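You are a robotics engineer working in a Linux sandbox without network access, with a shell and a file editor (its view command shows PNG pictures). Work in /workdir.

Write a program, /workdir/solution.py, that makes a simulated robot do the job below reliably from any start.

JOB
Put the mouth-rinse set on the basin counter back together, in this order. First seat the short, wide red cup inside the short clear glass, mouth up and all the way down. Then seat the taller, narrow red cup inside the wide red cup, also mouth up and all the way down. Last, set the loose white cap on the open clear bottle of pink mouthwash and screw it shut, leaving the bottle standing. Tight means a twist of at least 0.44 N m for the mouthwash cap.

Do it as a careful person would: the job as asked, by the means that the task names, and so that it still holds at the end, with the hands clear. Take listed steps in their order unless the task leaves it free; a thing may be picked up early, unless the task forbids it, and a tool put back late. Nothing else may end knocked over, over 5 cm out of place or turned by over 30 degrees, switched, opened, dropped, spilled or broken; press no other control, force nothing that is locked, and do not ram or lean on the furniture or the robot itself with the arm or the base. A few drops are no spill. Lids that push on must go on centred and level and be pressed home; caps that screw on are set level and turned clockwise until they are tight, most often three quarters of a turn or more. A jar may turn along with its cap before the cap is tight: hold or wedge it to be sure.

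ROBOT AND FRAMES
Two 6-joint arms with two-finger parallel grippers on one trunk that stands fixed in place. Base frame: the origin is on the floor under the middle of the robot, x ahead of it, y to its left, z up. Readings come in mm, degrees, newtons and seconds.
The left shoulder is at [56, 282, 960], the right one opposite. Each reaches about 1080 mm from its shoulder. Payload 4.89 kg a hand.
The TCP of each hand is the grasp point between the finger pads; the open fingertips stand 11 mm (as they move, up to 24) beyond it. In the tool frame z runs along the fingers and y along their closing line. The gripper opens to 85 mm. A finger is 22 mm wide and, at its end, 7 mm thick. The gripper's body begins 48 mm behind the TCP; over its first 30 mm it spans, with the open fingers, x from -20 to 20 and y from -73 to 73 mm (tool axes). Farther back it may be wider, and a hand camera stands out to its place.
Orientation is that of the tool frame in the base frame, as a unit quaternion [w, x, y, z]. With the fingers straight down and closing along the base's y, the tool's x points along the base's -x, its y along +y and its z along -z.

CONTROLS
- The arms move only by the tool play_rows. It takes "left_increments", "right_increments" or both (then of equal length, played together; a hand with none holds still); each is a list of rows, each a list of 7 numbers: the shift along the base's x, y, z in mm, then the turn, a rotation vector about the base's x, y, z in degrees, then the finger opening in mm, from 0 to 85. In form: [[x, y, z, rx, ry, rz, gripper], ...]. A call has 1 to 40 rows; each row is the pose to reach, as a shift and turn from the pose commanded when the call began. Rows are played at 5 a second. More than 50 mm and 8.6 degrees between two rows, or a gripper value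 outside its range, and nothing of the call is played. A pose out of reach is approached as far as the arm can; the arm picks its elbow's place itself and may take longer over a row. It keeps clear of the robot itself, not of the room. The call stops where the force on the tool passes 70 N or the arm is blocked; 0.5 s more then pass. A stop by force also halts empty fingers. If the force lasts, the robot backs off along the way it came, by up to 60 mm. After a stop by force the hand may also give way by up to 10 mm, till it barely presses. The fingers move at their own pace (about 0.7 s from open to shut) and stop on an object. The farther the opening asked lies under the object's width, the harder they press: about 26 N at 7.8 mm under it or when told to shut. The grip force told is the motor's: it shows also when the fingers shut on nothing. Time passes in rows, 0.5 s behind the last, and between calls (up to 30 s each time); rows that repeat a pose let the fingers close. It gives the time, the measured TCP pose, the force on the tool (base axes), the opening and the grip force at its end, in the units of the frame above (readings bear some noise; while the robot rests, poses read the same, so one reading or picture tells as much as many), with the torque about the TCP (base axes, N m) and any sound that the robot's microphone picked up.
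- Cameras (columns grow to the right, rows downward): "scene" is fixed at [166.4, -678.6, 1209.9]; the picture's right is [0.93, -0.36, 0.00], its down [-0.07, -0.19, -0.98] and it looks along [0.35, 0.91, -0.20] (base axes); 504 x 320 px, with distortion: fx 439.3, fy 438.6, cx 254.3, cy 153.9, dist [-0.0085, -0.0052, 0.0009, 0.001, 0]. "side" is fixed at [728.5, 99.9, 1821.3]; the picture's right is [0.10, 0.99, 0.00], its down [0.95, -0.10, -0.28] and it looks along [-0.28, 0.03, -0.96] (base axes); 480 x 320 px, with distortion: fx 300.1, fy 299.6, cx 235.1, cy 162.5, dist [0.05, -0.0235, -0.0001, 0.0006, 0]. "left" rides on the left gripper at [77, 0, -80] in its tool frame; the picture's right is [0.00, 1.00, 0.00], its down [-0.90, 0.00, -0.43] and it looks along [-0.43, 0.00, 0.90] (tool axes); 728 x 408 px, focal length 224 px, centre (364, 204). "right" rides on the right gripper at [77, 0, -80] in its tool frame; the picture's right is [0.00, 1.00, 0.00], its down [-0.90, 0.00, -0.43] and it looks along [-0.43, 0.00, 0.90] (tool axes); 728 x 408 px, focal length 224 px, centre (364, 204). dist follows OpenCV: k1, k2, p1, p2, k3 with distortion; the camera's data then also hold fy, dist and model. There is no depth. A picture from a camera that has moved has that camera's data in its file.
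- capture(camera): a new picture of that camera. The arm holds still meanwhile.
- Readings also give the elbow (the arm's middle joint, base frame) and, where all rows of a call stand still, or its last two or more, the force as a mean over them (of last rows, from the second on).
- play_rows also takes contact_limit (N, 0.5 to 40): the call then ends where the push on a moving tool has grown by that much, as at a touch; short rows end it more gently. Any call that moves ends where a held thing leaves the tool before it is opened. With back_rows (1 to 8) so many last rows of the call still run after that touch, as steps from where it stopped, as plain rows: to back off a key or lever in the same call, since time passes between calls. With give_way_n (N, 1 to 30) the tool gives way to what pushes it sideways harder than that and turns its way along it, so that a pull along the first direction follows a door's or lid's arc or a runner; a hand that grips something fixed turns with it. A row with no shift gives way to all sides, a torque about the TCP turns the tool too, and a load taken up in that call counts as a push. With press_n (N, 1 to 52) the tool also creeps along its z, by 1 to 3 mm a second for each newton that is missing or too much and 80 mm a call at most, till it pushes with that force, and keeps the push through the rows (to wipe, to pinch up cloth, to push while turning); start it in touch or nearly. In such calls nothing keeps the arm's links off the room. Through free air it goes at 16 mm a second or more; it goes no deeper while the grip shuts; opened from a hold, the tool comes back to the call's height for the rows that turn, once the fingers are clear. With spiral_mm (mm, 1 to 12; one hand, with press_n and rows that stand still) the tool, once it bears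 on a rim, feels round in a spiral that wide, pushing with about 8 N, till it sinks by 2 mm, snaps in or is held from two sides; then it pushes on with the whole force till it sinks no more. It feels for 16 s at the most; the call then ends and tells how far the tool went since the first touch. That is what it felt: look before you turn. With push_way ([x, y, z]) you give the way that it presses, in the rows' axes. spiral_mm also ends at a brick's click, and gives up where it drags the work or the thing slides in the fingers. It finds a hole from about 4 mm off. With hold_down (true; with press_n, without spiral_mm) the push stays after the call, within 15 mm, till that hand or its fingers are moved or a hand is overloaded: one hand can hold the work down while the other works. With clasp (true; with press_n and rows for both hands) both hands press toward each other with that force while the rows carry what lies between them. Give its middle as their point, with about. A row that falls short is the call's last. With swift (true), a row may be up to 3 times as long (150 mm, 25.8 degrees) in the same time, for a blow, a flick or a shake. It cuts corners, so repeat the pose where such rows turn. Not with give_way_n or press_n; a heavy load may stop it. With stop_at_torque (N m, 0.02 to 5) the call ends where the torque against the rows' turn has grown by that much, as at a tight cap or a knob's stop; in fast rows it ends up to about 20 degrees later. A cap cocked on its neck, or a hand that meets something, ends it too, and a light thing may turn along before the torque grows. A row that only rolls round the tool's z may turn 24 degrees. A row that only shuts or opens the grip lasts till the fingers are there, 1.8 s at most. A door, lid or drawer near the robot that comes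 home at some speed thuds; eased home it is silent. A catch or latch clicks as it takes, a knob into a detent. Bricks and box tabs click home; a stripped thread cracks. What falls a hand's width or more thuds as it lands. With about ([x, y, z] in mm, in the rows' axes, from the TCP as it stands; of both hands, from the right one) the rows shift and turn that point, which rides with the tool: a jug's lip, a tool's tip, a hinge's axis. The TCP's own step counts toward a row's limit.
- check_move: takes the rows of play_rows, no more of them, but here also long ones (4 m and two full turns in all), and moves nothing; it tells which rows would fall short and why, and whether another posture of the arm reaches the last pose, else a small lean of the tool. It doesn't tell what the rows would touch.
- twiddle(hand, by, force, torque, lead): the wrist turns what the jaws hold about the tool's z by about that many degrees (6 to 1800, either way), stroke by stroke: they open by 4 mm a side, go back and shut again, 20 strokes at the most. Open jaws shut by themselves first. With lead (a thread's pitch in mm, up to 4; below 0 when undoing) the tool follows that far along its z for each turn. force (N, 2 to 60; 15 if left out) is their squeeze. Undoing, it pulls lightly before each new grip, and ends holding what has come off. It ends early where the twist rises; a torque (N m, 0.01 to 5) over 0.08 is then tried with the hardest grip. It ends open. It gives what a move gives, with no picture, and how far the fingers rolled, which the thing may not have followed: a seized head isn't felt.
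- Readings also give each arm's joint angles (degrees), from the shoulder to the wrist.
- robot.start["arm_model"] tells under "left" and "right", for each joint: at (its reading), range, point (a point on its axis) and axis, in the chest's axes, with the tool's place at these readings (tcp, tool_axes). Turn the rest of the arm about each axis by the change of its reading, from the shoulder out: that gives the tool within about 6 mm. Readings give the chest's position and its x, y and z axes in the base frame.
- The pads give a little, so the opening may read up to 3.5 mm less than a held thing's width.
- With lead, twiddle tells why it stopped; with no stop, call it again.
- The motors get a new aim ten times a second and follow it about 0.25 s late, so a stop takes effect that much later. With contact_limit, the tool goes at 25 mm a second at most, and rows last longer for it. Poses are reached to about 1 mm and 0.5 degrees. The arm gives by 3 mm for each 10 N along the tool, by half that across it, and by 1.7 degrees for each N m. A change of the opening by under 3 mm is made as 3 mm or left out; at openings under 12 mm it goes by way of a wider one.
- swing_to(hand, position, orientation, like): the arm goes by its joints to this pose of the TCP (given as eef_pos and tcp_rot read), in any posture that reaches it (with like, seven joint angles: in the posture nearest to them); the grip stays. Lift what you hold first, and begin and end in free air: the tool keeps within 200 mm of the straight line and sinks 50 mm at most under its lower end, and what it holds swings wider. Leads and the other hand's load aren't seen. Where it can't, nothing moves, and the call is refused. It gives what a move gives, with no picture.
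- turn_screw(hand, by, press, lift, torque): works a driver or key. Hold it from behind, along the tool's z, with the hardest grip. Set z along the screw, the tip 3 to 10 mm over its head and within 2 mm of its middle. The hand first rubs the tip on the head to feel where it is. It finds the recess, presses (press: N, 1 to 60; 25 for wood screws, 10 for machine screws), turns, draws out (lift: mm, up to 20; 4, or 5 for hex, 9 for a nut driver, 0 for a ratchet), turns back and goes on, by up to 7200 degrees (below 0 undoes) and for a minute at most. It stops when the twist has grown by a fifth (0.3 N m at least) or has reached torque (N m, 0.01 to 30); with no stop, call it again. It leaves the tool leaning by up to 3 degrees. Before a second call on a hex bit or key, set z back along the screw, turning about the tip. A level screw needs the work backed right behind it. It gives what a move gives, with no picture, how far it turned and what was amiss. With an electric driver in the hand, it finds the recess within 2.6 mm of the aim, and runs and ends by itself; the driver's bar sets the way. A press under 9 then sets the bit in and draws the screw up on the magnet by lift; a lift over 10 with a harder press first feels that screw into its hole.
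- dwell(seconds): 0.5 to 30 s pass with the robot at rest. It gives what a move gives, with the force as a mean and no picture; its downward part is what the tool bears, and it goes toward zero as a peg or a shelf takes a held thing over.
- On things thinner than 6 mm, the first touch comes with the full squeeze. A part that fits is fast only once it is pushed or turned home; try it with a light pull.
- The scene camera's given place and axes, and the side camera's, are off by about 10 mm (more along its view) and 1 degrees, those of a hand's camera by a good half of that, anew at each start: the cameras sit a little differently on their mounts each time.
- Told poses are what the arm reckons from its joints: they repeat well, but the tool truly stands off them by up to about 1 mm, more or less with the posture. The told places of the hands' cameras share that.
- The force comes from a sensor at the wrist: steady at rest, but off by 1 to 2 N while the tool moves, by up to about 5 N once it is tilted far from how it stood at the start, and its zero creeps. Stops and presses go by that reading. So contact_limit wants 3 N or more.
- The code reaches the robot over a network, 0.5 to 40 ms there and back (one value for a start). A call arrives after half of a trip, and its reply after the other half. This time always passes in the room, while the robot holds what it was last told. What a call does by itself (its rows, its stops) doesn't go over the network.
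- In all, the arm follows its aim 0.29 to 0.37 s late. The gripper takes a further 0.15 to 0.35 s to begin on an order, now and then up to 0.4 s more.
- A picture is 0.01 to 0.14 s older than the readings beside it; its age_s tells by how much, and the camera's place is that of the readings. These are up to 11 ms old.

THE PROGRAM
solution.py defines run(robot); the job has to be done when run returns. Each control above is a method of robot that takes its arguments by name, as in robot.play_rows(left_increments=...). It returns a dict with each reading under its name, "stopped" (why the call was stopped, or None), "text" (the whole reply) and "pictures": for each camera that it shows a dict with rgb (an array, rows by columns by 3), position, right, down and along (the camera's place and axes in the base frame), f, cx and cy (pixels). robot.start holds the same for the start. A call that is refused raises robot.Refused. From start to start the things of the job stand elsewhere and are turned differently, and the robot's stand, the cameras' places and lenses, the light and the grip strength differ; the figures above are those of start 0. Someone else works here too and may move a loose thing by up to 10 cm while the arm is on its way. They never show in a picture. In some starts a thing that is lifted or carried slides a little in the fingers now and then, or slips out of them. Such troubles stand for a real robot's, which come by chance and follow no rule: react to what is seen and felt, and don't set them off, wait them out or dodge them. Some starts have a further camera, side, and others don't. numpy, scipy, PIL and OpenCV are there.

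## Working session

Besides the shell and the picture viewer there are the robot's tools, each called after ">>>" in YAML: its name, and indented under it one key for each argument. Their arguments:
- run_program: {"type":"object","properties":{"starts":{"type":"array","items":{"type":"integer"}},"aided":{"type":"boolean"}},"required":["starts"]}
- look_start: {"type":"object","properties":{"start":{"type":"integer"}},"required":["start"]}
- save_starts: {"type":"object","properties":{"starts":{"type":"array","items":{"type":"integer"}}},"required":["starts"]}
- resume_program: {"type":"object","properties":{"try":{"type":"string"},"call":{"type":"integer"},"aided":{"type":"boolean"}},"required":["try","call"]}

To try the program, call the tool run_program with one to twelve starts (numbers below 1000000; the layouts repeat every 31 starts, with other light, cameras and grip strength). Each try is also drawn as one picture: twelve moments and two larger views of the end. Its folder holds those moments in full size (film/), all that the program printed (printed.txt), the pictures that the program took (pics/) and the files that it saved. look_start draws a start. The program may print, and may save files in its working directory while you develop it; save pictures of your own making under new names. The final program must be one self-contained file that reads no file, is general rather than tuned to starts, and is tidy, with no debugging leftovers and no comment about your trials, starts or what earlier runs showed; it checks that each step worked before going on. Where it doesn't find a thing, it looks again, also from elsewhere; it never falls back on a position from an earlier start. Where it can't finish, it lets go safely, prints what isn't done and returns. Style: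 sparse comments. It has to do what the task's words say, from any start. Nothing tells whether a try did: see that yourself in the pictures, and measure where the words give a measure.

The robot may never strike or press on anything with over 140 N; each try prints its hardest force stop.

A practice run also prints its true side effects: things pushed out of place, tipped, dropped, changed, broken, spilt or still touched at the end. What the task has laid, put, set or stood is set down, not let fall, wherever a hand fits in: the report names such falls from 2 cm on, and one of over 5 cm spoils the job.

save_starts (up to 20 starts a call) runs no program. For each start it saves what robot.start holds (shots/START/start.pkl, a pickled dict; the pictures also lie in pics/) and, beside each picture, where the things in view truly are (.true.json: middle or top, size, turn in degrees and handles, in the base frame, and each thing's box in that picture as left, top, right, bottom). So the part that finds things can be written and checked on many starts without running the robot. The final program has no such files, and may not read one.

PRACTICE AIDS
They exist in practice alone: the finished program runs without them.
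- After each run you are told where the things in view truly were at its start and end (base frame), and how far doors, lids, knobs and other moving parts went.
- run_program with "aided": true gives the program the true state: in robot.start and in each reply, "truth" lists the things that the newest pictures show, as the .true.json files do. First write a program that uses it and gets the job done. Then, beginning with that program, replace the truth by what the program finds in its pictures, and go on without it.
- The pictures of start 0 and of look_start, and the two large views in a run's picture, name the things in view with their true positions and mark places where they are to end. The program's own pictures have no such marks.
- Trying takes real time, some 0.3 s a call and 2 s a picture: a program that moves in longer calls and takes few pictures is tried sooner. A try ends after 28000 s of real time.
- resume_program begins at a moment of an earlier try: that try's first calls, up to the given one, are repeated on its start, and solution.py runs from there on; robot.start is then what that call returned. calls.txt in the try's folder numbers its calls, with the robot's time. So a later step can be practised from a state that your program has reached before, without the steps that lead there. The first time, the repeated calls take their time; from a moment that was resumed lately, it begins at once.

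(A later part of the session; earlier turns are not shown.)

```bash
cd /workdir && cat build.sh && wc -l see.py act.py dev.py && cat see.py
```

```text
#!/bin/sh
cat see.py act.py > final.py
if [ "$1" = final ]; then cp final.py solution.py; else cat final.py dev.py $1 > solution.py; fi
python3 -m py_compile solution.py
  261 see.py
  617 act.py
   50 dev.py
  928 total
import itertools

import cv2
import numpy as np
from scipy.ndimage import maximum_filter
from scipy.optimize import least_squares
from scipy.spatial.transform import Rotation

UP = np.array([0.0, 0.0, 1.0])
RNG = np.random.default_rng(0)


def unit(v):
    return v / (np.linalg.norm(v, axis=-1, keepdims=True) + 1e-9)


def spin(vector):
    return Rotation.from_rotvec(vector, degrees=True).as_matrix()


def turn_onto(a, b):
    return Rotation.align_vectors([b], [a])[0].as_matrix()


def angle(a, b):
    return float(np.degrees(np.arccos(np.clip(unit(a) @ unit(b), -1, 1))))


def grid(*ranges):
    return np.stack(np.meshgrid(*ranges, indexing='ij'), -1).astype(float)


def tip_length(opening):
    return np.sqrt(57.1 ** 2 - (opening / 2 - 4.9) ** 2) - 32


class View:
    """A hand camera's picture with its colour channels and the mask of the gripper."""

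    def __init__(self, picture, tcp, tool, opening, mount):
        self.rgb, self.f = picture['rgb'], picture['f']
        self.middle = np.array([picture['cx'], picture['cy']]) - 0.5
        self.told_origin = np.array(picture['position'], float)
        self.told_axes = np.array([picture['right'], picture['down'], picture['along']], float).T
        self.correct(mount)
        self.cache = {}
        self.clear = np.ones(self.rgb.shape[:2], np.float32)
        half, tip = opening / 2, tip_length(opening)
        parts = [([-20, 24], [(-38, -50), (38, -50), (-45, -72), (45, -72)])]
        for s in (-1, 1):
            finger = [(half - 1, tip + 1), (half + 9, tip + 1), (half - 1, tip - 40), (half + 15, tip - 40)]
            links = [(half + 2, tip - 40), (half + 30, tip - 50), (half / 2 + 50, -72), (5, -72)]
            parts += [([-12, 12], [(s * y, z) for y, z in finger]), ([-19, 19], [(s * y, z) for y, z in links])]
        for xs, corners in parts:
            uv = self.project(tcp + np.array([(x, y, z) for x in xs for y, z in corners]) @ tool.T)
            cv2.fillConvexPoly(self.clear, cv2.convexHull(np.int32(uv.clip(-2000, 3000))), 0)

    def correct(self, mount):
        self.origin = self.told_origin + self.told_axes @ mount[:3]
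        self.axes = self.told_axes @ spin(mount[3:])

    def hide(self, shape, pose):
        points, normals, _ = shape.contour((self.origin - pose.centre) @ pose.rot)
        cv2.fillConvexPoly(self.clear, cv2.convexHull(np.int32(self.project(pose.centre + (points + 3 * normals) @ pose.rot.T))), 0)

    def project(self, points):
        q = (points - self.origin) @ self.axes
        return q[..., :2] / np.maximum(q[..., 2:], 1) * self.f + self.middle

    def scale(self, point):
        return self.f / max((point - self.origin) @ self.axes[:, 2], 30)

    def channel(self, name, blur):
        if (name, blur) not in self.cache:
            logs = np.log(cv2.GaussianBlur(np.float32(self.rgb), (0, 0), 0.6) + 12)
            r, g, b = cv2.split(logs - np.median(logs[logs[..., 1] > np.median(logs[..., 1])], 0))
            image = {'light': (r + g + b) / 3,
                     'red': (r - g + np.minimum(2 * (b - g) + 0.3, 0) * (r - g < 0.6)).clip(0.1, 1),
                     'pink': ((r + b) / 2 - g).clip(-0.1, 0.2),
                     'white': (b - r + 0.04).clip(0, 0.2) * (2.5 * (g + 1.3)).clip(0, 1)}[name]
            self.cache[name, blur] = cv2.GaussianBlur(image, (0, 0), blur)
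        return self.cache[name, blur]

    @staticmethod
    def sample(image, uv):
        return cv2.remap(image, np.float32(uv), None, cv2.INTER_LINEAR)

    def step(self, name, uv, outward, gap):
        image = self.channel(name, gap / 2)
        return self.sample(image, uv - outward * gap) - self.sample(image, uv + outward * gap)


class Pose:
    def __init__(self, centre, rot=np.eye(3), score=0.0):
        self.centre, self.rot, self.score = np.array(centre, float), rot, score

    @property
    def axis(self):
        return self.rot[:, 2]

    @property
    def tilt(self):
        return angle(self.axis, UP)


class Shape:
    """A solid of revolution, given by (height, radius) pairs; depth flattens it along its own x."""
    AROUND = np.array([(np.cos(a), np.sin(a), 0) for a in np.arange(32) * np.pi / 16])
    colour, contrast, creases = None, 1.0, False

    def __init__(self, name, profile, depth=1.0, lowest=0):
        self.name = name
        self.z, self.r = np.array(profile, float).T
        self.height, self.radius = self.z[-1], self.r.max()
        self.z -= self.height / 2
        self.stretch, self.lowest = np.array([depth, 1, 1]), self.z[0] + lowest

    def contour(self, eye):
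        """Points of the edges seen from eye, their outward directions, and which lie on the outline."""
        eye = eye / self.stretch
        bearing, away = np.arctan2(eye[1], eye[0]), np.hypot(eye[0], eye[1]) + 1e-6
        slopes = np.diff(self.r) / np.diff(self.z)
        faces = [-UP] + [unit(self.AROUND - slope * UP) for slope in slopes] + [UP]
        convex = np.r_[True, np.diff(slopes) < 0, True]
        points, normals, outline = [], [], []
        for i, (z, r) in enumerate(zip(self.z, self.r)):
            ring = r * self.AROUND + z * UP
            below, above = (((eye - ring) * face).sum(1) > 0 for face in faces[i:i + 2])
            keep = (below ^ above) | (below & above & self.creases & convex[i])
            across = unit(np.cross(np.cross(UP, self.AROUND), eye - ring))
            side = np.where(below ^ above, (across * (faces[i] + faces[i + 1])).sum(1), (across * self.AROUND).sum(1))
            points += [ring[keep]]
            normals += [(across * np.sign(side)[:, None])[keep]]
            outline += [(below ^ above)[keep]]
        for i, slope in enumerate(slopes):
            cosine = (self.r[i] + slope * (eye[2] - self.z[i])) / away
            count = int((self.z[i + 1] - self.z[i]) * away / np.linalg.norm(eye) / 4)
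            if abs(cosine) < 1 and count:
                rise = (np.arange(count)[:, None] + 0.5) / count * (self.z[i + 1] - self.z[i])
                for a in bearing + np.arccos(cosine) * np.array([-1, 1]):
                    out = np.array([np.cos(a), np.sin(a), 0])
                    points += [(self.r[i] + slope * rise) * out + (self.z[i] + rise) * UP]
                    normals += [np.tile(unit(out - slope * UP), (count, 1))]
                    outline += [np.ones(count, bool)]
        points, normals, outline = (np.concatenate(a) for a in (points, normals, outline))
        ray = (points + normals)[:, None] + unit(eye - points)[:, None] * np.arange(-60, 61, 4)[:, None]
        covered = (np.hypot(ray[..., 0], ray[..., 1]) < np.interp(ray[..., 2], self.z, self.r, 0, 0)).any(1)
        outline &= ~covered
        keep = (outline | self.creases) & (points[:, 2] >= self.lowest)
        return points[keep] * self.stretch, normals[keep] / self.stretch, outline[keep]

    def evidence(self, view, uv, outward, outline, gap, scale):
        return np.tanh(view.step(self.colour, uv, outward, gap) / self.contrast)

    def rate(self, views, pose, shifts, turns, gap):
        """How well the pictures show this shape at each of many poses near one pose, from 0 to 1."""
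        total, seen, possible = 0, 0, 0
        for view in views:
            points, normals, outline = self.contour((view.origin - pose.centre) @ pose.rot)
            points = points @ pose.rot.T
            outward = unit(view.project(pose.centre + points + normals @ pose.rot.T * 0.1) - view.project(pose.centre + points))
            uv = view.project((pose.centre + shifts)[:, None] + points @ turns.swapaxes(-1, -2))
            clear = view.sample(view.clear, uv)
            total += (self.evidence(view, uv, outward, outline, gap, view.scale(pose.centre)) * clear).sum(1)
            seen += clear.sum(1)
            possible = max(possible, len(points))
        return total / np.maximum(seen, 0.5 * possible)

    def refine(self, views, pose, shift, turn=(0, 0, 0), gaps=(3, 3, 2, 2, 1, 1, 1, 1)):
        """Random search about a pose; shift and turn give the spread along and about the base axes."""
        spread = np.diag(np.r_[shift, turn].astype(float))
        for gap in gaps:
            steps = RNG.standard_normal((160, 6)) @ spread
            steps[0] = 0
            best = steps[np.argsort(-self.rate(views, pose, steps[:, :3], spin(steps[:, 3:]), gap))[:12]]
            mean = best.mean(0)
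            pose = Pose(pose.centre + mean[:3], spin(mean[3:]) @ pose.rot)
            spread = 0.45 * spread + 0.55 * np.diag(best.std(0)) + 0.2 * np.diag(abs(mean))
        pose.score = float(self.rate(views, pose, np.zeros((1, 3)), np.eye(3), 1.5)[0])
        return pose

    def search(self, views, poses, shifts, shift, turn):
        starts = []
        for pose in poses:
            scores = self.rate(views, pose, shifts, np.eye(3), 3)
            starts.append(Pose(pose.centre + shifts[scores.argmax()], pose.rot, scores.max()))
        starts.sort(key=lambda start: -start.score)
        return max((self.refine(views, start, shift, turn) for start in starts[:6]), key=lambda pose: pose.score)

    def orient(self, views, near):
        """The pose of a thing near a place, whichever way up it is."""
        poses = [Pose(near, spin(UP * 360 * k / count) @ spin([0, tilt, 0]))
                 for tilt, count in ((0, 1), (35, 8), (68, 12), (99, 14), (135, 10), (180, 1)) for k in range(count)]
        return self.search(views, poses, grid(*[np.arange(-12, 13, 4)] * 3).reshape(-1, 3), (3, 3, 3), (10, 10, 10))

    def rest_on(self, views, near, level):
        """The pose of a thing that stands, lies or is upside down on a flat top."""
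        lying = 90 + np.degrees(np.arctan2(self.r[0] - self.r[-1], self.height)) * (1.7 if self.creases else 1)
        ways = [(0, 0, self.height / 2), (0, 180, self.height / 2)] + [(yaw, lying, self.r[:2].mean()) for yaw in range(0, 360, 20)]
        poses = [Pose([near[0], near[1], level + z], spin(UP * yaw) @ spin([0, tilt, 0])) for yaw, tilt, z in ways]
        return self.search(views, poses, grid(*[np.arange(-18, 19, 3)] * 2, [0]).reshape(-1, 3), (2, 2, 0.3), (0, 0, 8))

    def blobs(self, views, places):
        """How much each place of a grid looks like a patch of this shape's colour in all pictures."""
        total, seen = 0, 0
        for view in views:
            uv = view.project(places).reshape(len(places), -1, 2)
            size = round(0.6 * self.radius * view.scale(places.mean((0, 1, 2))))
            patch = view.channel(self.colour, size / 2 + 1) - view.channel(self.colour, 2 * size + 2)
            clear = view.sample(view.clear, uv)
            total += np.tanh(view.sample(patch, uv) / self.contrast) * clear
            seen += clear
        return (total / np.maximum(seen, 0.6 * len(views))).reshape(places.shape[:3])

    def guesses(self, views, places, count):
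        votes = self.blobs(views, places)
        peaks = np.argwhere((votes == maximum_filter(votes, (9, 9, 5))) & (votes > 0.05))
        return [places[tuple(p)] for p in sorted(peaks, key=lambda p: -votes[tuple(p)])[:count]]


class Cup(Shape):
    colour, contrast = 'red', 0.25


class Bottle(Shape):
    colour, contrast = 'pink', 0.06


class Cap(Shape):
    colour, contrast, creases = 'white', 0.06, True

    def evidence(self, view, uv, outward, outline, gap, scale):
        white = np.tanh(view.step('white', uv, outward, gap) / self.contrast)
        light = np.tanh(abs(view.step('light', uv, outward, gap)) / 0.25)
        inside = view.sample(view.channel('white', 1.5), 0.7 * uv + 0.3 * uv.mean(1, keepdims=True))
        around = 1.6 * uv - 0.6 * uv.mean(1, keepdims=True)
        counter = (view.sample(view.channel('white', 1.5), around) < 0.08) & (view.sample(view.channel('light', 1.5), around) > -0.8)
        return np.where(outline, (white + light) / 2, light) * (0.2 + inside / 0.1).clip(0, 1) * (0.4 + 0.6 * counter.mean(1, keepdims=True))


class Glass(Shape):
    def contour(self, eye):
        return self.r[-1] * self.AROUND + self.z[-1] * UP, self.AROUND, np.ones(len(self.AROUND), bool)

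    def evidence(self, view, uv, outward, outline, gap, scale):
        image = view.channel('light', round(max(gap / 2, 0.8 * scale), 1))
        reach = outward * (gap + 1 + 2 * scale)
        beside = np.minimum(view.sample(image, uv - reach), view.sample(image, uv + reach))
        return np.tanh(np.maximum(beside - view.sample(image, uv), 0) / 0.12)

    def blobs(self, views, places):
        pose = Pose(places.mean((0, 1, 2)))
        return np.array([self.rate(views, pose, row.reshape(-1, 3) - pose.centre, np.eye(3), 2) for row in places]).reshape(places.shape[:3])


WIDE = Cup('wide cup', [(0, 21.7), (49.5, 26.4)])
TALL = Cup('tall cup', [(0, 13.6), (67.5, 21.4)])
GLASS = Glass('glass', [(0, 32), (64.5, 34)])
CAP = Cap('cap', [(0, 20.6), (19, 20.6), (20, 18.8), (39.5, 17)])
BOTTLE = Bottle('bottle', [(0, 33.5), (15, 37.5), (128, 38), (150, 33), (172, 23.7), (183.5, 16), (196.5, 16.7)], 45 / 78)
NECK = Bottle('neck', list(zip(BOTTLE.z + BOTTLE.height / 2, BOTTLE.r)), 45 / 78, lowest=150)
```

```bash
cd /workdir && sed -n 1,420p act.py
```

```text
def calibrate(views):
    """The camera's offset on its mount, from features that several pictures share."""
    features = []
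    for view in views:
        grey = cv2.createCLAHE(2.0, (6, 4)).apply(cv2.cvtColor(view.rgb, cv2.COLOR_RGB2GRAY))
        points, codes = cv2.SIFT_create(1500, contrastThreshold=0.02).detectAndCompute(grey, np.uint8(view.clear))
        rays = np.c_[(np.array([p.pt for p in points]) - view.middle) / view.f, np.ones(len(points))]
        features.append((rays, np.sqrt(codes / codes.sum(1, keepdims=True))))
    pairs = [(i, j, features[i][0][a.queryIdx], features[j][0][a.trainIdx])
             for i, j in itertools.combinations(range(len(views)), 2)
             for a, b in cv2.BFMatcher().knnMatch(features[i][1], features[j][1], 2) if a.distance < 0.8 * b.distance]
    first, second, ray_a, ray_b = map(np.array, zip(*pairs))

    def misses(mount):
        for view in views:
            view.correct(mount)
        origins, axes = np.array([v.origin for v in views]), np.array([v.axes for v in views])
        a, b = np.einsum('nij,nj->ni', axes[first], ray_a), np.einsum('nij,nj->ni', axes[second], ray_b)
        base = origins[second] - origins[first]
        lines = [np.einsum('nji,nj->ni', axes[k], np.cross(base, ray))[:, :2] for k, ray in ((first, b), (second, a))]
        return views[0].f * (a * np.cross(base, b)).sum(1) / (np.linalg.norm(np.hstack(lines), axis=1) + 1e-9)

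    mount = np.zeros(6)
    likely = abs(misses(mount)) < 10
    for scale in (3, 1, 0.5):
        mount = least_squares(lambda m: np.r_[misses(m)[likely], m[:3] / 15, m[3:] / 1.5], mount, loss='cauchy', f_scale=scale).x
    misses(mount)
    return mount


DOWN = np.diag([-1.0, 1.0, -1.0])
AHEAD = np.array([1.0, 0.0, 0.0])
CAMERA, CAMERA_AXIS = np.array([77, 0, -80]), np.array([-0.43, 0, 0.9])
PARKED = np.array([400, 380, 1240])
LEVEL_WRIST = np.array([-8, -12, 0, 113, 11, -74, 0])
SWEEP = [(0, 0, 0, 400), (-20, 40, 25, 350), (0, 85, 5, 390), (60, 40, -20, 430),
         (40, 0, 30, 370), (60, -40, -20, 430), (0, -85, 5, 390), (-60, -40, 25, 350)]
SWEEP_CENTRES = [(560, -10, 820), (540, 150, 820), (580, -150, 820)]
FOUND = {WIDE: 0.55, TALL: 0.55, GLASS: 0.42, CAP: 0.36, BOTTLE: 0.36}
SPREAD = {WIDE: 31, TALL: 19}
FLOOR = {WIDE: 5, TALL: 9}
CAP_ON_THREAD = 207
TIGHT = 0.6


class Unfinished(Exception):
    pass


class Mishap(Exception):
    pass


def facing(yaw, pitch=0):
    """The tool pointing down; a negative pitch leans the wrist toward the camera's side."""
    return spin(UP * yaw) @ spin([0, pitch, 0]) @ DOWN


def heading(v):
    return float(np.degrees(np.arctan2(v[1], v[0])))


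def apart(a, b):
    return float(np.linalg.norm((a - b)[:2]))


class Hand:
    def __init__(self, robot, readings, side):
        self.robot, self.readings, self.side = robot, readings, side
        self.model = robot.start['arm_model'][side]
        self.grip, self.load, self.mount = 85.0, None, np.zeros(6)

    def read(self, name):
        return np.array(self.readings[f'{self.side}_{name}'], float)

    @property
    def pos(self):
        return self.read('eef_pos')

    @property
    def rot(self):
        return Rotation.from_quat(np.roll(self.read('tcp_rot'), -1)).as_matrix()

    @property
    def opening(self):
        return float(self.read('opening'))

    def forward(self, joints):
        rot, shift, points = np.eye(3), np.array(self.readings['chest position'], float), []
        turns = spin(np.array(self.model['axis']) * (joints - np.array(self.model['at']))[:, None])
        for point, turn in zip(np.array(self.model['point']), turns):
            points.append(rot @ point + shift)
            shift, rot = rot @ (point - turn @ point) + shift, rot @ turn
        return rot @ self.model['tcp'] + shift, rot @ np.array(self.model['tool_axes']).T, np.array(points)

    def bearing(self, pos):
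        return heading(pos - np.array(self.model['point'][0]))

    def wrist(self, pos, rot):
        """Points along the forearm and wrist at a pose, or None if it is out of easy reach."""
        def miss(joints):
            there, turned, _ = self.forward(joints)
            return np.r_[there - pos, 200 * Rotation.from_matrix(turned @ rot.T).as_rotvec(), joints[2]]

        swing = self.bearing(pos) - 10
        roll = (swing - heading(rot[:, 1]) + 270) % 360 - 180
        fit = least_squares(miss, [swing, 25, 0, 80, 105, 90, roll], method='lm', max_nfev=160)
        if fit.cost > 0.5 or not 14 < fit.x[3] < 155 or not 20 < fit.x[5] < 160 or abs(fit.x[6]) > 165:
            return None
        points = self.forward(fit.x)[2]
        return np.array([0.7 * points[4] + 0.3 * points[3], 1.3 * points[4] - 0.3 * points[5], points[4], points[5], points[6]])

    def play(self, rows, **options):
        rows = [[*map(float, row), float(self.grip)] for row in rows]
        self.readings.update(self.robot.play_rows(**{f'{self.side}_increments': rows}, **options))
        stopped = self.readings['stopped']
        if self.load and stopped and 'left the tool' in stopped:
            self.load = None
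            raise Mishap('the thing in the hand slipped out')
        return stopped

    def move(self, pos, rot=None, step=40, rest=1, **options):
        turn = Rotation.from_matrix((self.rot if rot is None else rot) @ self.rot.T).as_rotvec(degrees=True)
        whole = np.r_[pos - self.pos, turn]
        count = int(np.clip(max(np.linalg.norm(whole[:3]) / step, np.linalg.norm(turn) / 8) + 1, 1, 38))
        return self.play([whole * min(k / count, 1) for k in range(1, count + rest + 1)], **options)

    def go(self, pos, rot=None, step=40, rest=1):
        if self.move(pos, rot, step, rest) and self.move(pos, rot, step, rest, contact_limit=8):
            raise Mishap('the way is blocked')

    def feel(self, pos, step=3):
        """Moves slowly toward a place; true if it touched something on the way."""
        return bool(self.move(pos, step=step, contact_limit=4))

    def fingers(self, opening):
        self.grip = opening
        self.play([np.zeros(6)] * 4)

    def twist(self, degrees, rate, **options):
        count = int(np.ceil(degrees / rate))
        return self.play([np.r_[0, 0, 0, -UP * degrees * k / count] for k in range(1, count + 1)], **options)

    def swing(self, joints):
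        """Changes the wrist's posture in legs short enough for swing_to."""
        start = self.read('joint angles')
        for part in (0.25, 0.5, 0.75, 1):
            like = start + (joints - start) * part
            pos, rot, _ = self.forward(like)
            self.readings.update(self.robot.swing_to(hand=self.side, position=pos.tolist(), like=like.tolist(),
                                                     orientation=np.roll(Rotation.from_matrix(rot).as_quat(), 1).tolist()))

    def take(self, shape, pose):
        self.load = shape, Pose((pose.centre - self.pos) @ self.rot, self.rot.T @ pose.rot)

    def carried(self):
        inner = self.load[1]
        return Pose(self.pos + self.rot @ inner.centre, self.rot @ inner.rot)

    def look(self):
        picture = self.robot.capture(camera=self.side)['pictures'][self.side]
        return View(picture, self.pos, self.rot, self.opening, self.mount)


class Job:
    def __init__(self, robot):
        readings = dict(robot.start)
        self.left, self.right = Hand(robot, readings, 'left'), Hand(robot, readings, 'right')
        self.things, self.spots = {}, []
        self.level, self.upright_wrist = None, None

    def standing(self, shape, place, floor=0):
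        return np.array([place[0], place[1], self.level + floor + shape.height / 2])

    def risk(self, hand, pos, rot, opening, spare=None, back=np.inf):
        """How far the hand would intrude on the counter, the known things and the crowded row by the wall."""
        wrist = hand.wrist(pos, rot)
        if wrist is None:
            return np.inf
        half = opening / 2
        pairs = [(half + 4, 4, 9), (half + 6, -18, 12), (half + 16, -42, 18), (half / 2 + 32, -68, 20)]
        balls = np.array([(0, s * y, z, r) for y, z, r in pairs for s in (-1, 1)] + [(0, 0, -88, 38), (0, 0, -135, 42), (77, 0, -88, 26)])
        centres = np.vstack([pos + balls[:, :3] @ rot.T, wrist]) - UP * self.level
        radii = np.r_[balls[:, 3], [46] * len(wrist)]
        back = min(back, self.things[BOTTLE].centre[0] + 20)
        gaps = [np.maximum(back - centres[:, 0], centres[:, 2] - 220) - radii,
                (centres[:, 2] - radii)[6 if pos[2] > self.level else len(balls):]]
        for shape, pose in self.things.items():
            if shape is not spare:
                slim = shape.radius * shape.stretch[0]
                for side in {slim - shape.radius, shape.radius - slim}:
                    beside = np.linalg.norm((centres - pose.centre - side * pose.rot[:, 1])[:, :2], axis=1) - slim
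                    above = centres[:, 2] - (pose.centre[2] + shape.height / 2 - self.level)
                    gaps.append(np.hypot(beside.clip(0), above.clip(0)) + np.maximum(beside, above).clip(None, 0) - radii)
        return float(((10 - np.concatenate(gaps)).clip(0) ** 2).sum() / 10)

    def best(self, options, opening, **context):
        """The safest of (penalty, hand, position, orientation, ...) options."""
        chosen, least = None, np.inf
        for option in sorted(options, key=lambda o: o[0]):
            if option[0] < least:
                cost = option[0] + self.risk(*option[1:4], opening, **context)
                if cost < least:
                    chosen, least = option[1:], cost
        if chosen is None:
            raise Mishap('the place is out of reach')
        return chosen

    def travel(self, hand, pos, rot):
        """Goes above the small things and in front of the tall ones."""
        start = hand.pos
        height = self.level + 115 + (hand.load[0].height - 20 if hand.load else 0)
        if start[2] < height - 10 and (apart(start, pos) > 12 or angle(hand.rot[:, 1], rot[:, 1]) > 20):
            start = start + hand.rot[:, 2] * (height - start[2]) / min(hand.rot[2, 2], -0.9) if hand.rot[2, 2] < -0.8 else np.r_[start[:2], height]
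            hand.go(start, rest=0)
        end = np.r_[pos[:2], max(pos[2], min(height, start[2]))]
        lane = self.things[BOTTLE].centre[0] - 110
        if min(start[2], end[2]) < self.level + 240 and max(start[0], end[0]) > lane and np.linalg.norm(start - end) > 60:
            if start[0] > lane:
                hand.go(np.r_[lane, start[1:]], rest=0)
            self.turn_to(hand, np.r_[min(end[0], lane), end[1:]], rot, rest=0)
        self.turn_to(hand, end, rot, rest=2)
        if end[2] > pos[2] + 1:
            hand.go(pos, rot, step=25, rest=2)

    @staticmethod
    def turn_to(hand, pos, rot, rest):
        if angle(hand.rot[:, 1], rot[:, 1]) > 100:
            hand.go((hand.pos + pos) / 2, facing(hand.bearing(pos) - 10), rest=0)
        hand.go(pos, rot, rest=rest)

    def sweep(self, centre):
        views = []
        for ahead, yaw, pitch, distance in SWEEP:
            rot = facing(yaw, pitch)
            self.right.move(centre + ahead * AHEAD - rot @ (CAMERA + distance * CAMERA_AXIS), rot, rest=2)
            views.append(self.right.look())
        return views

    def views_of(self, point, distance, angles):
        views = []
        for yaw, pitch in angles:
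            rot = facing(yaw, pitch)
            for away in distance + np.arange(0, 220, 20):
                pos = point - rot @ (CAMERA + away * CAMERA_AXIS)
                if pos[2] > self.level + 110 and self.risk(self.right, pos, rot, self.right.grip) < 3:
                    self.travel(self.right, pos, rot)
                    views.append(self.right.look())
                    break
        return views

    def places(self, heights, near=None):
        if near is None:
            return grid(np.arange(240, 921, 5), np.arange(-320, 521, 5), heights)
        return grid(near[0] + np.arange(-150, 151, 4), near[1] + np.arange(-150, 151, 4), heights)

    def upright(self, shape, views, near=None):
        """The best match for a thing that stands on the counter."""
        heights = [self.level + h for h in ((40, 80, 120) if shape is BOTTLE else (shape.height / 2,))]
        turn = (0, 0, 12 if shape is BOTTLE else 0)
        poses = [shape.refine(views, Pose(self.standing(shape, guess)), (5, 5, 0), turn)
                 for guess in shape.guesses(views, self.places(heights, near), 5)]
        others = [pose for other, pose in self.things.items() if other is not shape]
        poses = [pose for pose in poses if all(apart(pose.centre, other.centre) > 25 for other in others)]
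        return max(poses, key=lambda pose: pose.score, default=Pose(np.zeros(3)))

    def survey(self):
        self.left.go(PARKED, DOWN)
        views = []
        for centre in SWEEP_CENTRES:
            views += self.sweep(np.array(centre))
            self.right.mount = calibrate(views)
            feet = []
            for cup in (WIDE, TALL):
                guesses = cup.guesses(views, self.places(centre[2] + np.arange(-60, 121, 15)), 3)
                poses = [cup.refine(views, cup.refine(views, Pose(guess), (6, 6, 12)), (2, 2, 3)) for guess in guesses]
                feet += [pose.centre[2] - cup.height / 2 for pose in poses if pose.score > FOUND[cup] + 0.12]
            if feet:
                self.level = float(np.median(feet))
                for shape in (WIDE, TALL, CAP, GLASS, BOTTLE):
                    pose = self.upright(shape, views)
                    if pose.score > FOUND[shape]:
                        self.things[shape] = pose
            if len(self.things) == len(FOUND):
                self.spots = [self.things[shape].centre for shape in (CAP, WIDE, TALL)]
                return
        raise Unfinished('not found: ' + ', '.join(shape.name for shape in FOUND if shape not in self.things))

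    def any_way_up(self, shape, views, near=None):
        """The best match for a thing that stands or lies on the counter, or lies in the basin."""
        if shape in (GLASS, BOTTLE):
            return self.upright(shape, views, near)
        others = [pose for other, pose in self.things.items() if other is not shape]
        poses = []
        for guess in shape.guesses(views, self.places([self.level + shape.height / 2 + 3], near), 3):
            poses.append(shape.rest_on(views, guess, self.level))
        for guess in shape.guesses(views, self.places(self.level + np.arange(-140, 1, 10), near), 2):
            pose = shape.orient(views, guess)
            if pose.centre[2] < self.level + 8:
                poses.append(pose)
        poses = [p for p in poses if all(np.linalg.norm(p.centre - other.centre) > 25 for other in others)]
        return max(poses, key=lambda pose: pose.score, default=Pose(np.zeros(3)))

    def find(self, shape):
        """Looks for a thing where it was last seen, then all over the counter."""
        self.right.grip = 85
        last = self.things[shape].centre
        for centre in [None] + SWEEP_CENTRES:
            if centre is None:
                views = self.views_of(np.r_[last[:2], self.level], 330, [(0, 0), (60, -5), (-50, -5), (20, 20)])
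            else:
                self.travel(self.right, np.array(centre) + 280 * UP, DOWN)
                views = self.sweep(np.array(centre))
            if len(views) < 2:
                continue
            pose = self.any_way_up(shape, views)
            if pose.score > 0.7 * FOUND[shape] and self.inspect(shape, pose.centre):
                return
        raise Unfinished(f'the {shape.name} is lost')

    def inspect(self, shape, near):
        views = self.views_of(near, 250, [(0, -10), (70, -5), (35, 15), (-45, -5)])
        pose = self.any_way_up(shape, views, near) if len(views) > 1 else Pose(near)
        if pose.score > FOUND[shape]:
            self.things[shape] = pose
        return pose.score > FOUND[shape]

    def in_place(self, shape):
        """One more look at a standing thing; true if it is still where it was."""
        view, old = self.right.look(), self.things[shape]
        if self.right.load:
            view.hide(self.right.load[0], self.right.carried())
        pose = shape.refine([view], old, (3, 3, 0))
        if pose.score < FOUND[shape] or apart(pose.centre, old.centre) > 4:
            pose = max(pose, self.upright(shape, [view], old.centre), key=lambda p: p.score)
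        if pose.score < FOUND[shape]:
            raise Mishap(f'the {shape.name} is not where it was')
        self.things[shape] = pose
        return apart(pose.centre, old.centre) < 3

    def reach_for(self, shape, above, opening, stances):
        """Brings the open or shut fingers to a standing thing, looking again on the way down."""
        hand = self.right
        hand.grip = opening
        for _ in range(6):
            pos = self.things[shape].centre + UP * above
            _, _, rot = self.best([(cost, hand, pos, facing(yaw, pitch)) for cost, yaw, pitch in stances], opening, spare=shape)
            self.travel(hand, pos - 105 * rot[:, 2], rot)
            if not self.in_place(shape):
                continue
            hand.go(self.things[shape].centre + UP * above - 52 * rot[:, 2], rot, step=25, rest=2)
            if not self.in_place(shape):
                continue
            pos = self.things[shape].centre + UP * above
            hand.go(pos - 42 * rot[:, 2], rot)
            if hand.feel(pos, step=5) and np.linalg.norm(hand.pos - pos) > 4:
                raise Mishap(f'the fingers met something on the way to the {shape.name}')
            return
        raise Mishap(f'the {shape.name} does not keep still')

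    def stand_up(self, shape):
        """Takes a fallen thing by its sides and sets it on a free spot, turned toward upright."""
        pose = self.things[shape]
        sunk = pose.centre[2] < self.level + 8
        opening = min(85, 2 * shape.radius + 20)
        options = []
        for hand, lean, side, way in itertools.product((self.right, self.left), (0, 15, 30), range(0, 360, 45), (-1, 1)):
            along = spin(UP * side) @ spin([0, lean, 0]) @ -UP
            across = way * unit(np.cross(along, pose.axis + 0.02 * spin(UP * side) @ AHEAD))
            rot = np.c_[np.cross(across, along), across, along]
            tips = [(x, y, tip_length(2 * shape.radius)) for x in (-11, 11) for y in (-opening / 2 - 7, opening / 2 + 7)]
            lift = max(2, -(tips @ rot[2]).min() - shape.radius + 3)
            pitch, short = self.righting(rot.T @ pose.axis)
            options.append((short / 3 + lift + 60 * abs(across[2]) * (not sunk) + 5 * (hand is self.left), hand, pose.centre - lift * along, rot, pitch))
        hand, pos, rot, pitch = self.best(options, opening, spare=shape, back=pose.centre[0] + 40 if sunk else np.inf)
        if hand is self.left:
            self.travel(self.right, PARKED * [1, -0.7, 0.9], DOWN)
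        try:
            hand.grip = opening
            self.travel(hand, pos - rot[:, 2] * (self.level + 120 - pos[2]) / -rot[2, 2], rot)
            hand.go(pos - 55 * rot[:, 2], rot, step=25)
            if hand.feel(pos, step=5):
                hand.go(hand.pos - 4 * rot[:, 2])
            hand.fingers(0 if shape is CAP else shape.r.sum() - 1)
            if shape is CAP and hand.opening < 25:
                raise Mishap('the fingers missed the cap')
            hand.take(shape, pose)
            self.put_down(hand, pitch)
        finally:
            if hand is self.left:
                self.stow_left()
        if not self.inspect(shape, self.things[shape].centre):
            raise Mishap(f'the {shape.name} rolled away')

    @staticmethod
    def righting(axis):
        """The pitch at which to set down a thing with this axis in the tool frame, and the turn still lacking."""
        needed = np.degrees(np.arctan2(axis[0], -axis[2]))
        for lacking in (0, 90, -90, 180, -180):
            pitch = np.clip(needed - lacking, -30, 62)
            if abs(needed - lacking - pitch) < (25 if lacking == 0 else 45):
                return pitch, abs(needed - pitch) + 60 * (lacking != 0)

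    def put_down(self, hand, pitch):
        shape, inner = hand.load
        options = []
        for rank, spot in enumerate(self.spots):
            crowd = sum(max(0, other.radius + 55 - apart(spot, pose.centre)) for other, pose in self.things.items() if other is not shape)
            for turn in range(-60, 61, 20):
                rot = facing(hand.bearing(spot) + turn, pitch)
                options.append((10 * rank + 3 * crowd + abs(turn) / 10, hand, self.standing(shape, spot) - rot @ inner.centre, rot))
        _, pos, rot = self.best(options, hand.opening + 20, spare=shape)
        self.travel(hand, pos + 35 * UP, rot)
        hand.feel(pos - 25 * UP, step=2)
        self.things[shape], hand.load = hand.carried(), None
        hand.fingers(min(85, hand.opening + 24))
        hand.go(hand.pos + 100 * UP, step=25)
```

```bash
cd /workdir && sed -n 421,900p act.py; cat dev.py
```

```text
    def stow_left(self):
        hand = self.left
        if self.upright_wrist is not None:
            hand.fingers(85)
            hand.go(hand.pos - 110 * hand.rot[:, 2], step=20)
            hand.go(hand.pos + 130 * UP)
            hand.go(*hand.forward(LEVEL_WRIST)[:2])
            self.upright_wrist = None
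        else:
            self.travel(hand, PARKED, DOWN)

    def attempt(self, shape, step):
        """Carries out a step with a loose thing, finding it and standing it up again after a mishap."""
        lost = False
        for _ in range(8):
            try:
                if self.right.load:
                    self.put_down(self.right, self.righting(self.right.load[1].axis)[0])
                if lost:
                    self.find(shape)
                for _ in range(5):
                    pose = self.things[shape]
                    if pose.tilt < 20 and pose.centre[2] > self.level + 8:
                        return step()
                    self.stand_up(shape)
            except Mishap as mishap:
                print(f'{mishap}; trying again')
                lost = True
        raise Unfinished(f'the {shape.name} could not be put in its place')

    def nest(self, cup, vessel):
        hand = self.right
        stances = [(abs(yaw) / 10 - pitch, yaw, pitch) for yaw in range(-75, 76, 15) for pitch in (0, -8, -15)]
        self.reach_for(cup, cup.height / 2 + 4, 0, stances)
        hand.fingers(SPREAD[cup])
        hand.take(cup, Pose(np.r_[hand.pos[:2], self.things[cup].centre[2]]))
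        hand.go(hand.pos + 40 * UP, step=15, rest=2)
        for _ in range(4):
            inner = self.check_load()
            seat = self.standing(cup, self.things[vessel].centre, FLOOR[cup])
            rots = [spin(UP * (yaw - heading(hand.rot[:, 1]) + 90)) @ hand.rot for yaw in range(-75, 76, 15)]
            _, pos, rot = self.best([(abs(heading(r[:, 1]) - 90) / 10, hand, seat - r @ inner.centre, r) for r in rots], SPREAD[cup], spare=cup)
            clear = self.things[GLASS].centre[2] + GLASS.height / 2 + cup.height / 2 + 10 - seat[2]
            aside = np.sign((hand.pos - pos) @ rot[:, 1]) * rot[:, 1]
            self.travel(hand, pos + (clear + 35) * UP + 75 * aside, rot)
            if not self.in_place(vessel):
                continue
            pos = self.standing(cup, self.things[vessel].centre, FLOOR[cup]) - rot @ self.check_load().centre
            hand.go(pos + (clear + 20) * UP, rot, step=25, rest=0)
            hand.go(pos + clear * UP, rot, step=15)
            if hand.feel(pos - 10 * UP, step=2.5) and hand.pos[2] < pos[2] + 9:
                break
            hand.go(pos + (clear + 20) * UP, step=15)
        else:
            raise Mishap(f'the {cup.name} does not go in')
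        self.things[cup], hand.load = Pose(self.standing(cup, hand.carried().centre, FLOOR[cup])), None
        hand.fingers(0)
        hand.go(hand.pos - 45 * rot[:, 2], step=10)
        if not self.seated(cup, vessel):
            raise Mishap(f'the {cup.name} is not seated')

    def check_load(self):
        """Looks at how the thing sits in the hand."""
        hand = self.right
        shape = hand.load[0]
        pose = shape.refine([hand.look()], hand.carried(), (2, 2, 3), (3, 3, 0))
        if pose.score < 0.7 * FOUND[shape]:
            hand.load = None
            raise Mishap(f'the {shape.name} is not in the hand')
        hand.take(shape, pose)
        return hand.load[1]

    def seated(self, cup, vessel):
        views = self.views_of(self.things[cup].centre, 240, [(0, -15), (65, -10), (-55, -10)])
        pose = cup.refine(views, self.things[cup], (3, 3, 3), (3, 3, 0))
        glass = GLASS.refine(views, self.things[GLASS], (3, 3, 0))
        sunk = pose.centre[2] - self.standing(cup, pose.centre, FLOOR[cup])[2]
        if pose.score < 0.6 * FOUND[cup] or sunk > 4 or pose.tilt > 7 or apart(pose.centre, glass.centre) > 14:
            return False
        self.things[cup], self.things[GLASS] = Pose(self.standing(cup, pose.centre, FLOOR[cup])), glass
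        return True

    def measure_bottle(self, whole):
        self.right.grip = 70
        for _ in range(3):
            old = self.things[BOTTLE]
            views = self.views_of(old.centre + 65 * UP, 190, [(-60, -8), (-25, -15), (15, -15), (60, -10)])
            pose = BOTTLE.refine(views, old, (3, 3, 1), (0, 0, 6)) if whole else old
            pose = NECK.refine(views, pose, (2, 2, 1))
            if len(views) > 1 and pose.score > FOUND[BOTTLE]:
                self.things[BOTTLE] = pose
                return views
            self.find(BOTTLE)
        raise Unfinished('the bottle cannot be made out')

    def cap_stance(self):
        """The yaw and the least lean with which the hand reaches the cap on the bottle through a whole stroke."""
        over = np.r_[self.things[BOTTLE].centre[:2], self.level + CAP_ON_THREAD + 32]
        yaw = self.right.bearing(over) - 10
        for pitch in (0, -5, -10, -15, -20):
            if all(self.right.wrist(over, facing(yaw + turn, pitch)) is not None for turn in (-45, 45)):
                return yaw, pitch
        raise Unfinished('the bottle is out of reach')

    def set_cap(self):
        hand = self.right
        self.measure_bottle(whole=True)
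        yaw, pitch = self.cap_stance()
        self.reach_for(CAP, 7, 66, [(abs(turn - 15) / 10, turn, pitch) for turn in range(-75, 91, 15)])
        hand.fingers(0)
        if not 37 < hand.opening < 45:
            hand.fingers(66)
            raise Mishap('the fingers missed the cap')
        hand.take(CAP, Pose(np.r_[hand.pos[:2], self.things[CAP].centre[2]]))
        hand.look()
        rot = facing(yaw + 20, pitch)
        seat = np.r_[self.things[BOTTLE].centre[:2], self.level + CAP_ON_THREAD]
        pos = seat - rot @ hand.load[1].centre
        before = pos + 95 * unit((hand.pos - pos) * [1, 1, 0])
        self.travel(hand, np.r_[before[:2], self.level + 135], rot)
        hand.go(before + 32 * UP, rot, rest=0)
        hand.go(pos + 24 * UP, rot, step=25, rest=2)
        hand.look()
        for shift in [(0, 0, 0)] + [spin(UP * a) @ AHEAD * 2.5 for a in range(0, 360, 60)]:
            hand.go(pos + shift + 17 * UP, rot, step=10, rest=2)
            hand.feel(pos + shift - 8 * UP, step=1.5)
            if abs(hand.pos[2] - pos[2]) < 4:
                break
            hand.go(np.r_[hand.pos[:2], pos[2] + 17], step=5)
        else:
            raise Mishap('the cap does not go onto the neck')
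        self.things[CAP], hand.load = hand.carried(), None
        hand.twist(50, 5, press_n=5, push_way=[0, 0, -1], stop_at_torque=0.2)
        hand.fingers(62)
        hand.go(hand.pos + 50 * UP - 25 * spin(UP * yaw) @ AHEAD, facing(yaw, -12), step=15)

    def hold_bottle(self):
        hand, bottle = self.left, self.things[BOTTLE]
        self.upright_wrist = hand.read('joint angles')
        hand.swing(LEVEL_WRIST)
        rot = spin(UP * (heading(bottle.rot[:, 0]) - 5)) @ np.array([[0, 0, 1], [0, -1, 0], [1, 0, 0]])
        pos = np.r_[bottle.centre[:2], self.level + 126] + 7 * rot[:, 2]
        hand.grip = 85
        hand.go(pos - 130 * rot[:, 2] + 110 * UP, rot)
        hand.go(pos - 70 * rot[:, 2], rot, step=25, rest=2)
        if hand.feel(pos, step=5) and np.linalg.norm(hand.pos - pos) > 6:
            raise Unfinished('the fingers do not pass round the bottle')
        hand.fingers(0)
        if hand.opening < 65:
            raise Unfinished('the bottle is not held')

    def tighten(self):
        hand = self.right
        views = self.measure_bottle(whole=False)
        cap = CAP.refine(views, Pose(np.r_[self.things[BOTTLE].centre[:2], self.level + CAP_ON_THREAD]), (2, 2, 2), (2, 2, 0))
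        self.things[CAP] = cap
        yaw, pitch = self.cap_stance()
        pos = np.r_[cap.centre[:2], self.level + CAP_ON_THREAD + 7]
        hand.grip = 60
        hand.go(pos + 45 * UP - 12 * spin(UP * yaw) @ AHEAD, facing(yaw + 45, pitch - 5))
        hand.go(pos + 28 * UP, facing(yaw + 45, pitch), step=10)
        hand.feel(pos, step=5)
        for _ in range(9):
            hand.fingers(0)
            zero = hand.read('torque')[2]
            if hand.twist(90, 4, press_n=5, push_way=[0, 0, -1], stop_at_torque=0.25):
                for _ in range(12):
                    if hand.read('torque')[2] - zero > TIGHT:
                        return hand.read('torque')[2] - zero
                    hand.twist(3, 1.5)
            pos[2] = hand.pos[2]
            hand.fingers(56)
            hand.go(pos + 0.5 * UP, facing(yaw + 45, pitch), rest=2)
        raise Unfinished('the cap does not get tight')

    def withdraw(self):
        hand = self.right
        hand.fingers(62)
        hand.go(hand.pos + 22 * UP, step=10, rest=0)
        hand.go(hand.pos + [-30, -10, 28], step=15, rest=0)
        hand.go(hand.pos + [-130, -130, 60], facing(0))
        self.stow_left()


def run(robot):
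    job = Job(robot)
    try:
        job.survey()
        job.attempt(WIDE, lambda: job.nest(WIDE, GLASS))
        job.attempt(TALL, lambda: job.nest(TALL, WIDE))
        job.attempt(CAP, job.set_cap)
        job.hold_bottle()
        torque = job.tighten()
        job.withdraw()
        print(f'Done: both cups are seated and the cap is shut with {torque:.2f} N m.')
    except (Unfinished, Mishap, robot.Refused) as problem:
        print(f'Not finished: {problem}.')


# ---- development logging only ----
import pickle, traceback, time as _time
np.set_printoptions(precision=1, suppress=True, linewidth=200)
_LOG, _T, _CTX = [], {}, []
_NAMES = {WIDE: 'wide rinse cup', TALL: 'tall rinse cup', GLASS: 'short glass', CAP: 'mouthwash cap', BOTTLE: 'mouthwash bottle'}
class _Spy:
    def __init__(s, robot): s.r = robot; s.start = robot.start; s.Refused = robot.Refused; s.last = dict(robot.start); s.n = 0
    def __getattr__(s, name):
        def call(**kw):
            r = getattr(s.r, name)(**kw); s.n += 1
            _T.update({t['name']: t for t in r.get('truth') or []})
            if name == 'capture':
                _LOG.append(('/'.join(_CTX[-2:]), kw['camera'], r['pictures'][kw['camera']], {k: v for k, v in s.last.items() if k not in ('pictures', 'truth', 'arm_model')}, r.get('truth')))
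            else:
                s.last.update(r); side = 'left' if 'left_increments' in kw or kw.get('hand') == 'left' else 'right'
                extra = [l for l in r['text'].split('\n') if l.startswith('heard')]
                if r['stopped'] or extra or 'stop_at_torque' in kw or _CTX[-1:] == ['tighten'] or 'contact_limit' in kw:
                    c, o = _T.get('mouthwash cap'), _T.get('mouthwash bottle')
                    more = (c['centre'], c['tilt'], c['yaw'], o['centre'], o['tilt'], o['yaw']) if c and o and _CTX[-1] in ('tighten', 'set_cap', 'hold_bottle') else ''
                    print(f"   [{s.n}] {side[0]}", r[side + '_eef_pos'], 'F', r[side + '_wrist_force'], 'Tz', r[side + '_torque'][2], 'op', r['right_opening'], r['left_opening'], (r['stopped'] or '')[11:75], *extra, *more)
            return r
        return call
def _wrap(name):
    f = getattr(Job, name)
    def g(self, *a, **k):
        _CTX.append(name); spy = self.right.robot; res = '!'
        try:
            res = f(self, *a, **k); return res
        finally:
            _CTX.pop()
            shapes = [x for x in a[:1] if isinstance(x, Shape)] or {'survey': list(self.things), 'measure_bottle': [BOTTLE], 'tighten': [CAP]}.get(name, [])
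            out = []
            for x in shapes:
                p = res if isinstance(res, Pose) else self.things.get(x); t = _T.get(_NAMES[x])
                if p: out.append(f"{x.name} {p.centre} t{p.tilt:.0f} s{p.score:.2f}" + (f" err {p.centre - t['centre']} t{t['tilt']}" if t else ''))
            if name == 'check_load' and self.right.load:
                x = self.right.load[0]; p = self.right.carried(); t = _T.get(_NAMES[x])
                out.append(f"{res.centre} t{p.tilt:.0f}" + (f" err {p.centre - t['centre']} t{t['tilt']}" if t else ''))
            if name == 'survey': out.append(f'level {self.level} mount {self.right.mount}')
            if name == 'reach_for': out.append(f'yaw {heading(self.right.rot[:, 1]) - 90:.0f} lean {angle(self.right.rot[:, 2], -UP):.0f}')
            print(f"{spy.last['time']:.0f}s [{spy.n}] #{len(_LOG)} {' ' * len(_CTX)}{name}", res if isinstance(res, (bool, np.bool_, str, float)) else '', ' | '.join(out))
    setattr(Job, name, g)
for _n in 'survey find inspect any_way_up in_place reach_for stand_up put_down nest check_load seated measure_bottle set_cap hold_bottle tighten withdraw'.split():
    if hasattr(Job, _n): _wrap(_n)
_run = run
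def run(robot):
    try: _run(_Spy(robot))
    finally: pickle.dump(_LOG, open('log.pkl', 'wb'))
```

```bash
cd /workdir && sed -i 's/(25 if lacking == 0 else 45)/(30 if lacking == 0 else 45)/' act.py && ./build.sh && echo ok
```

```text
ok
```

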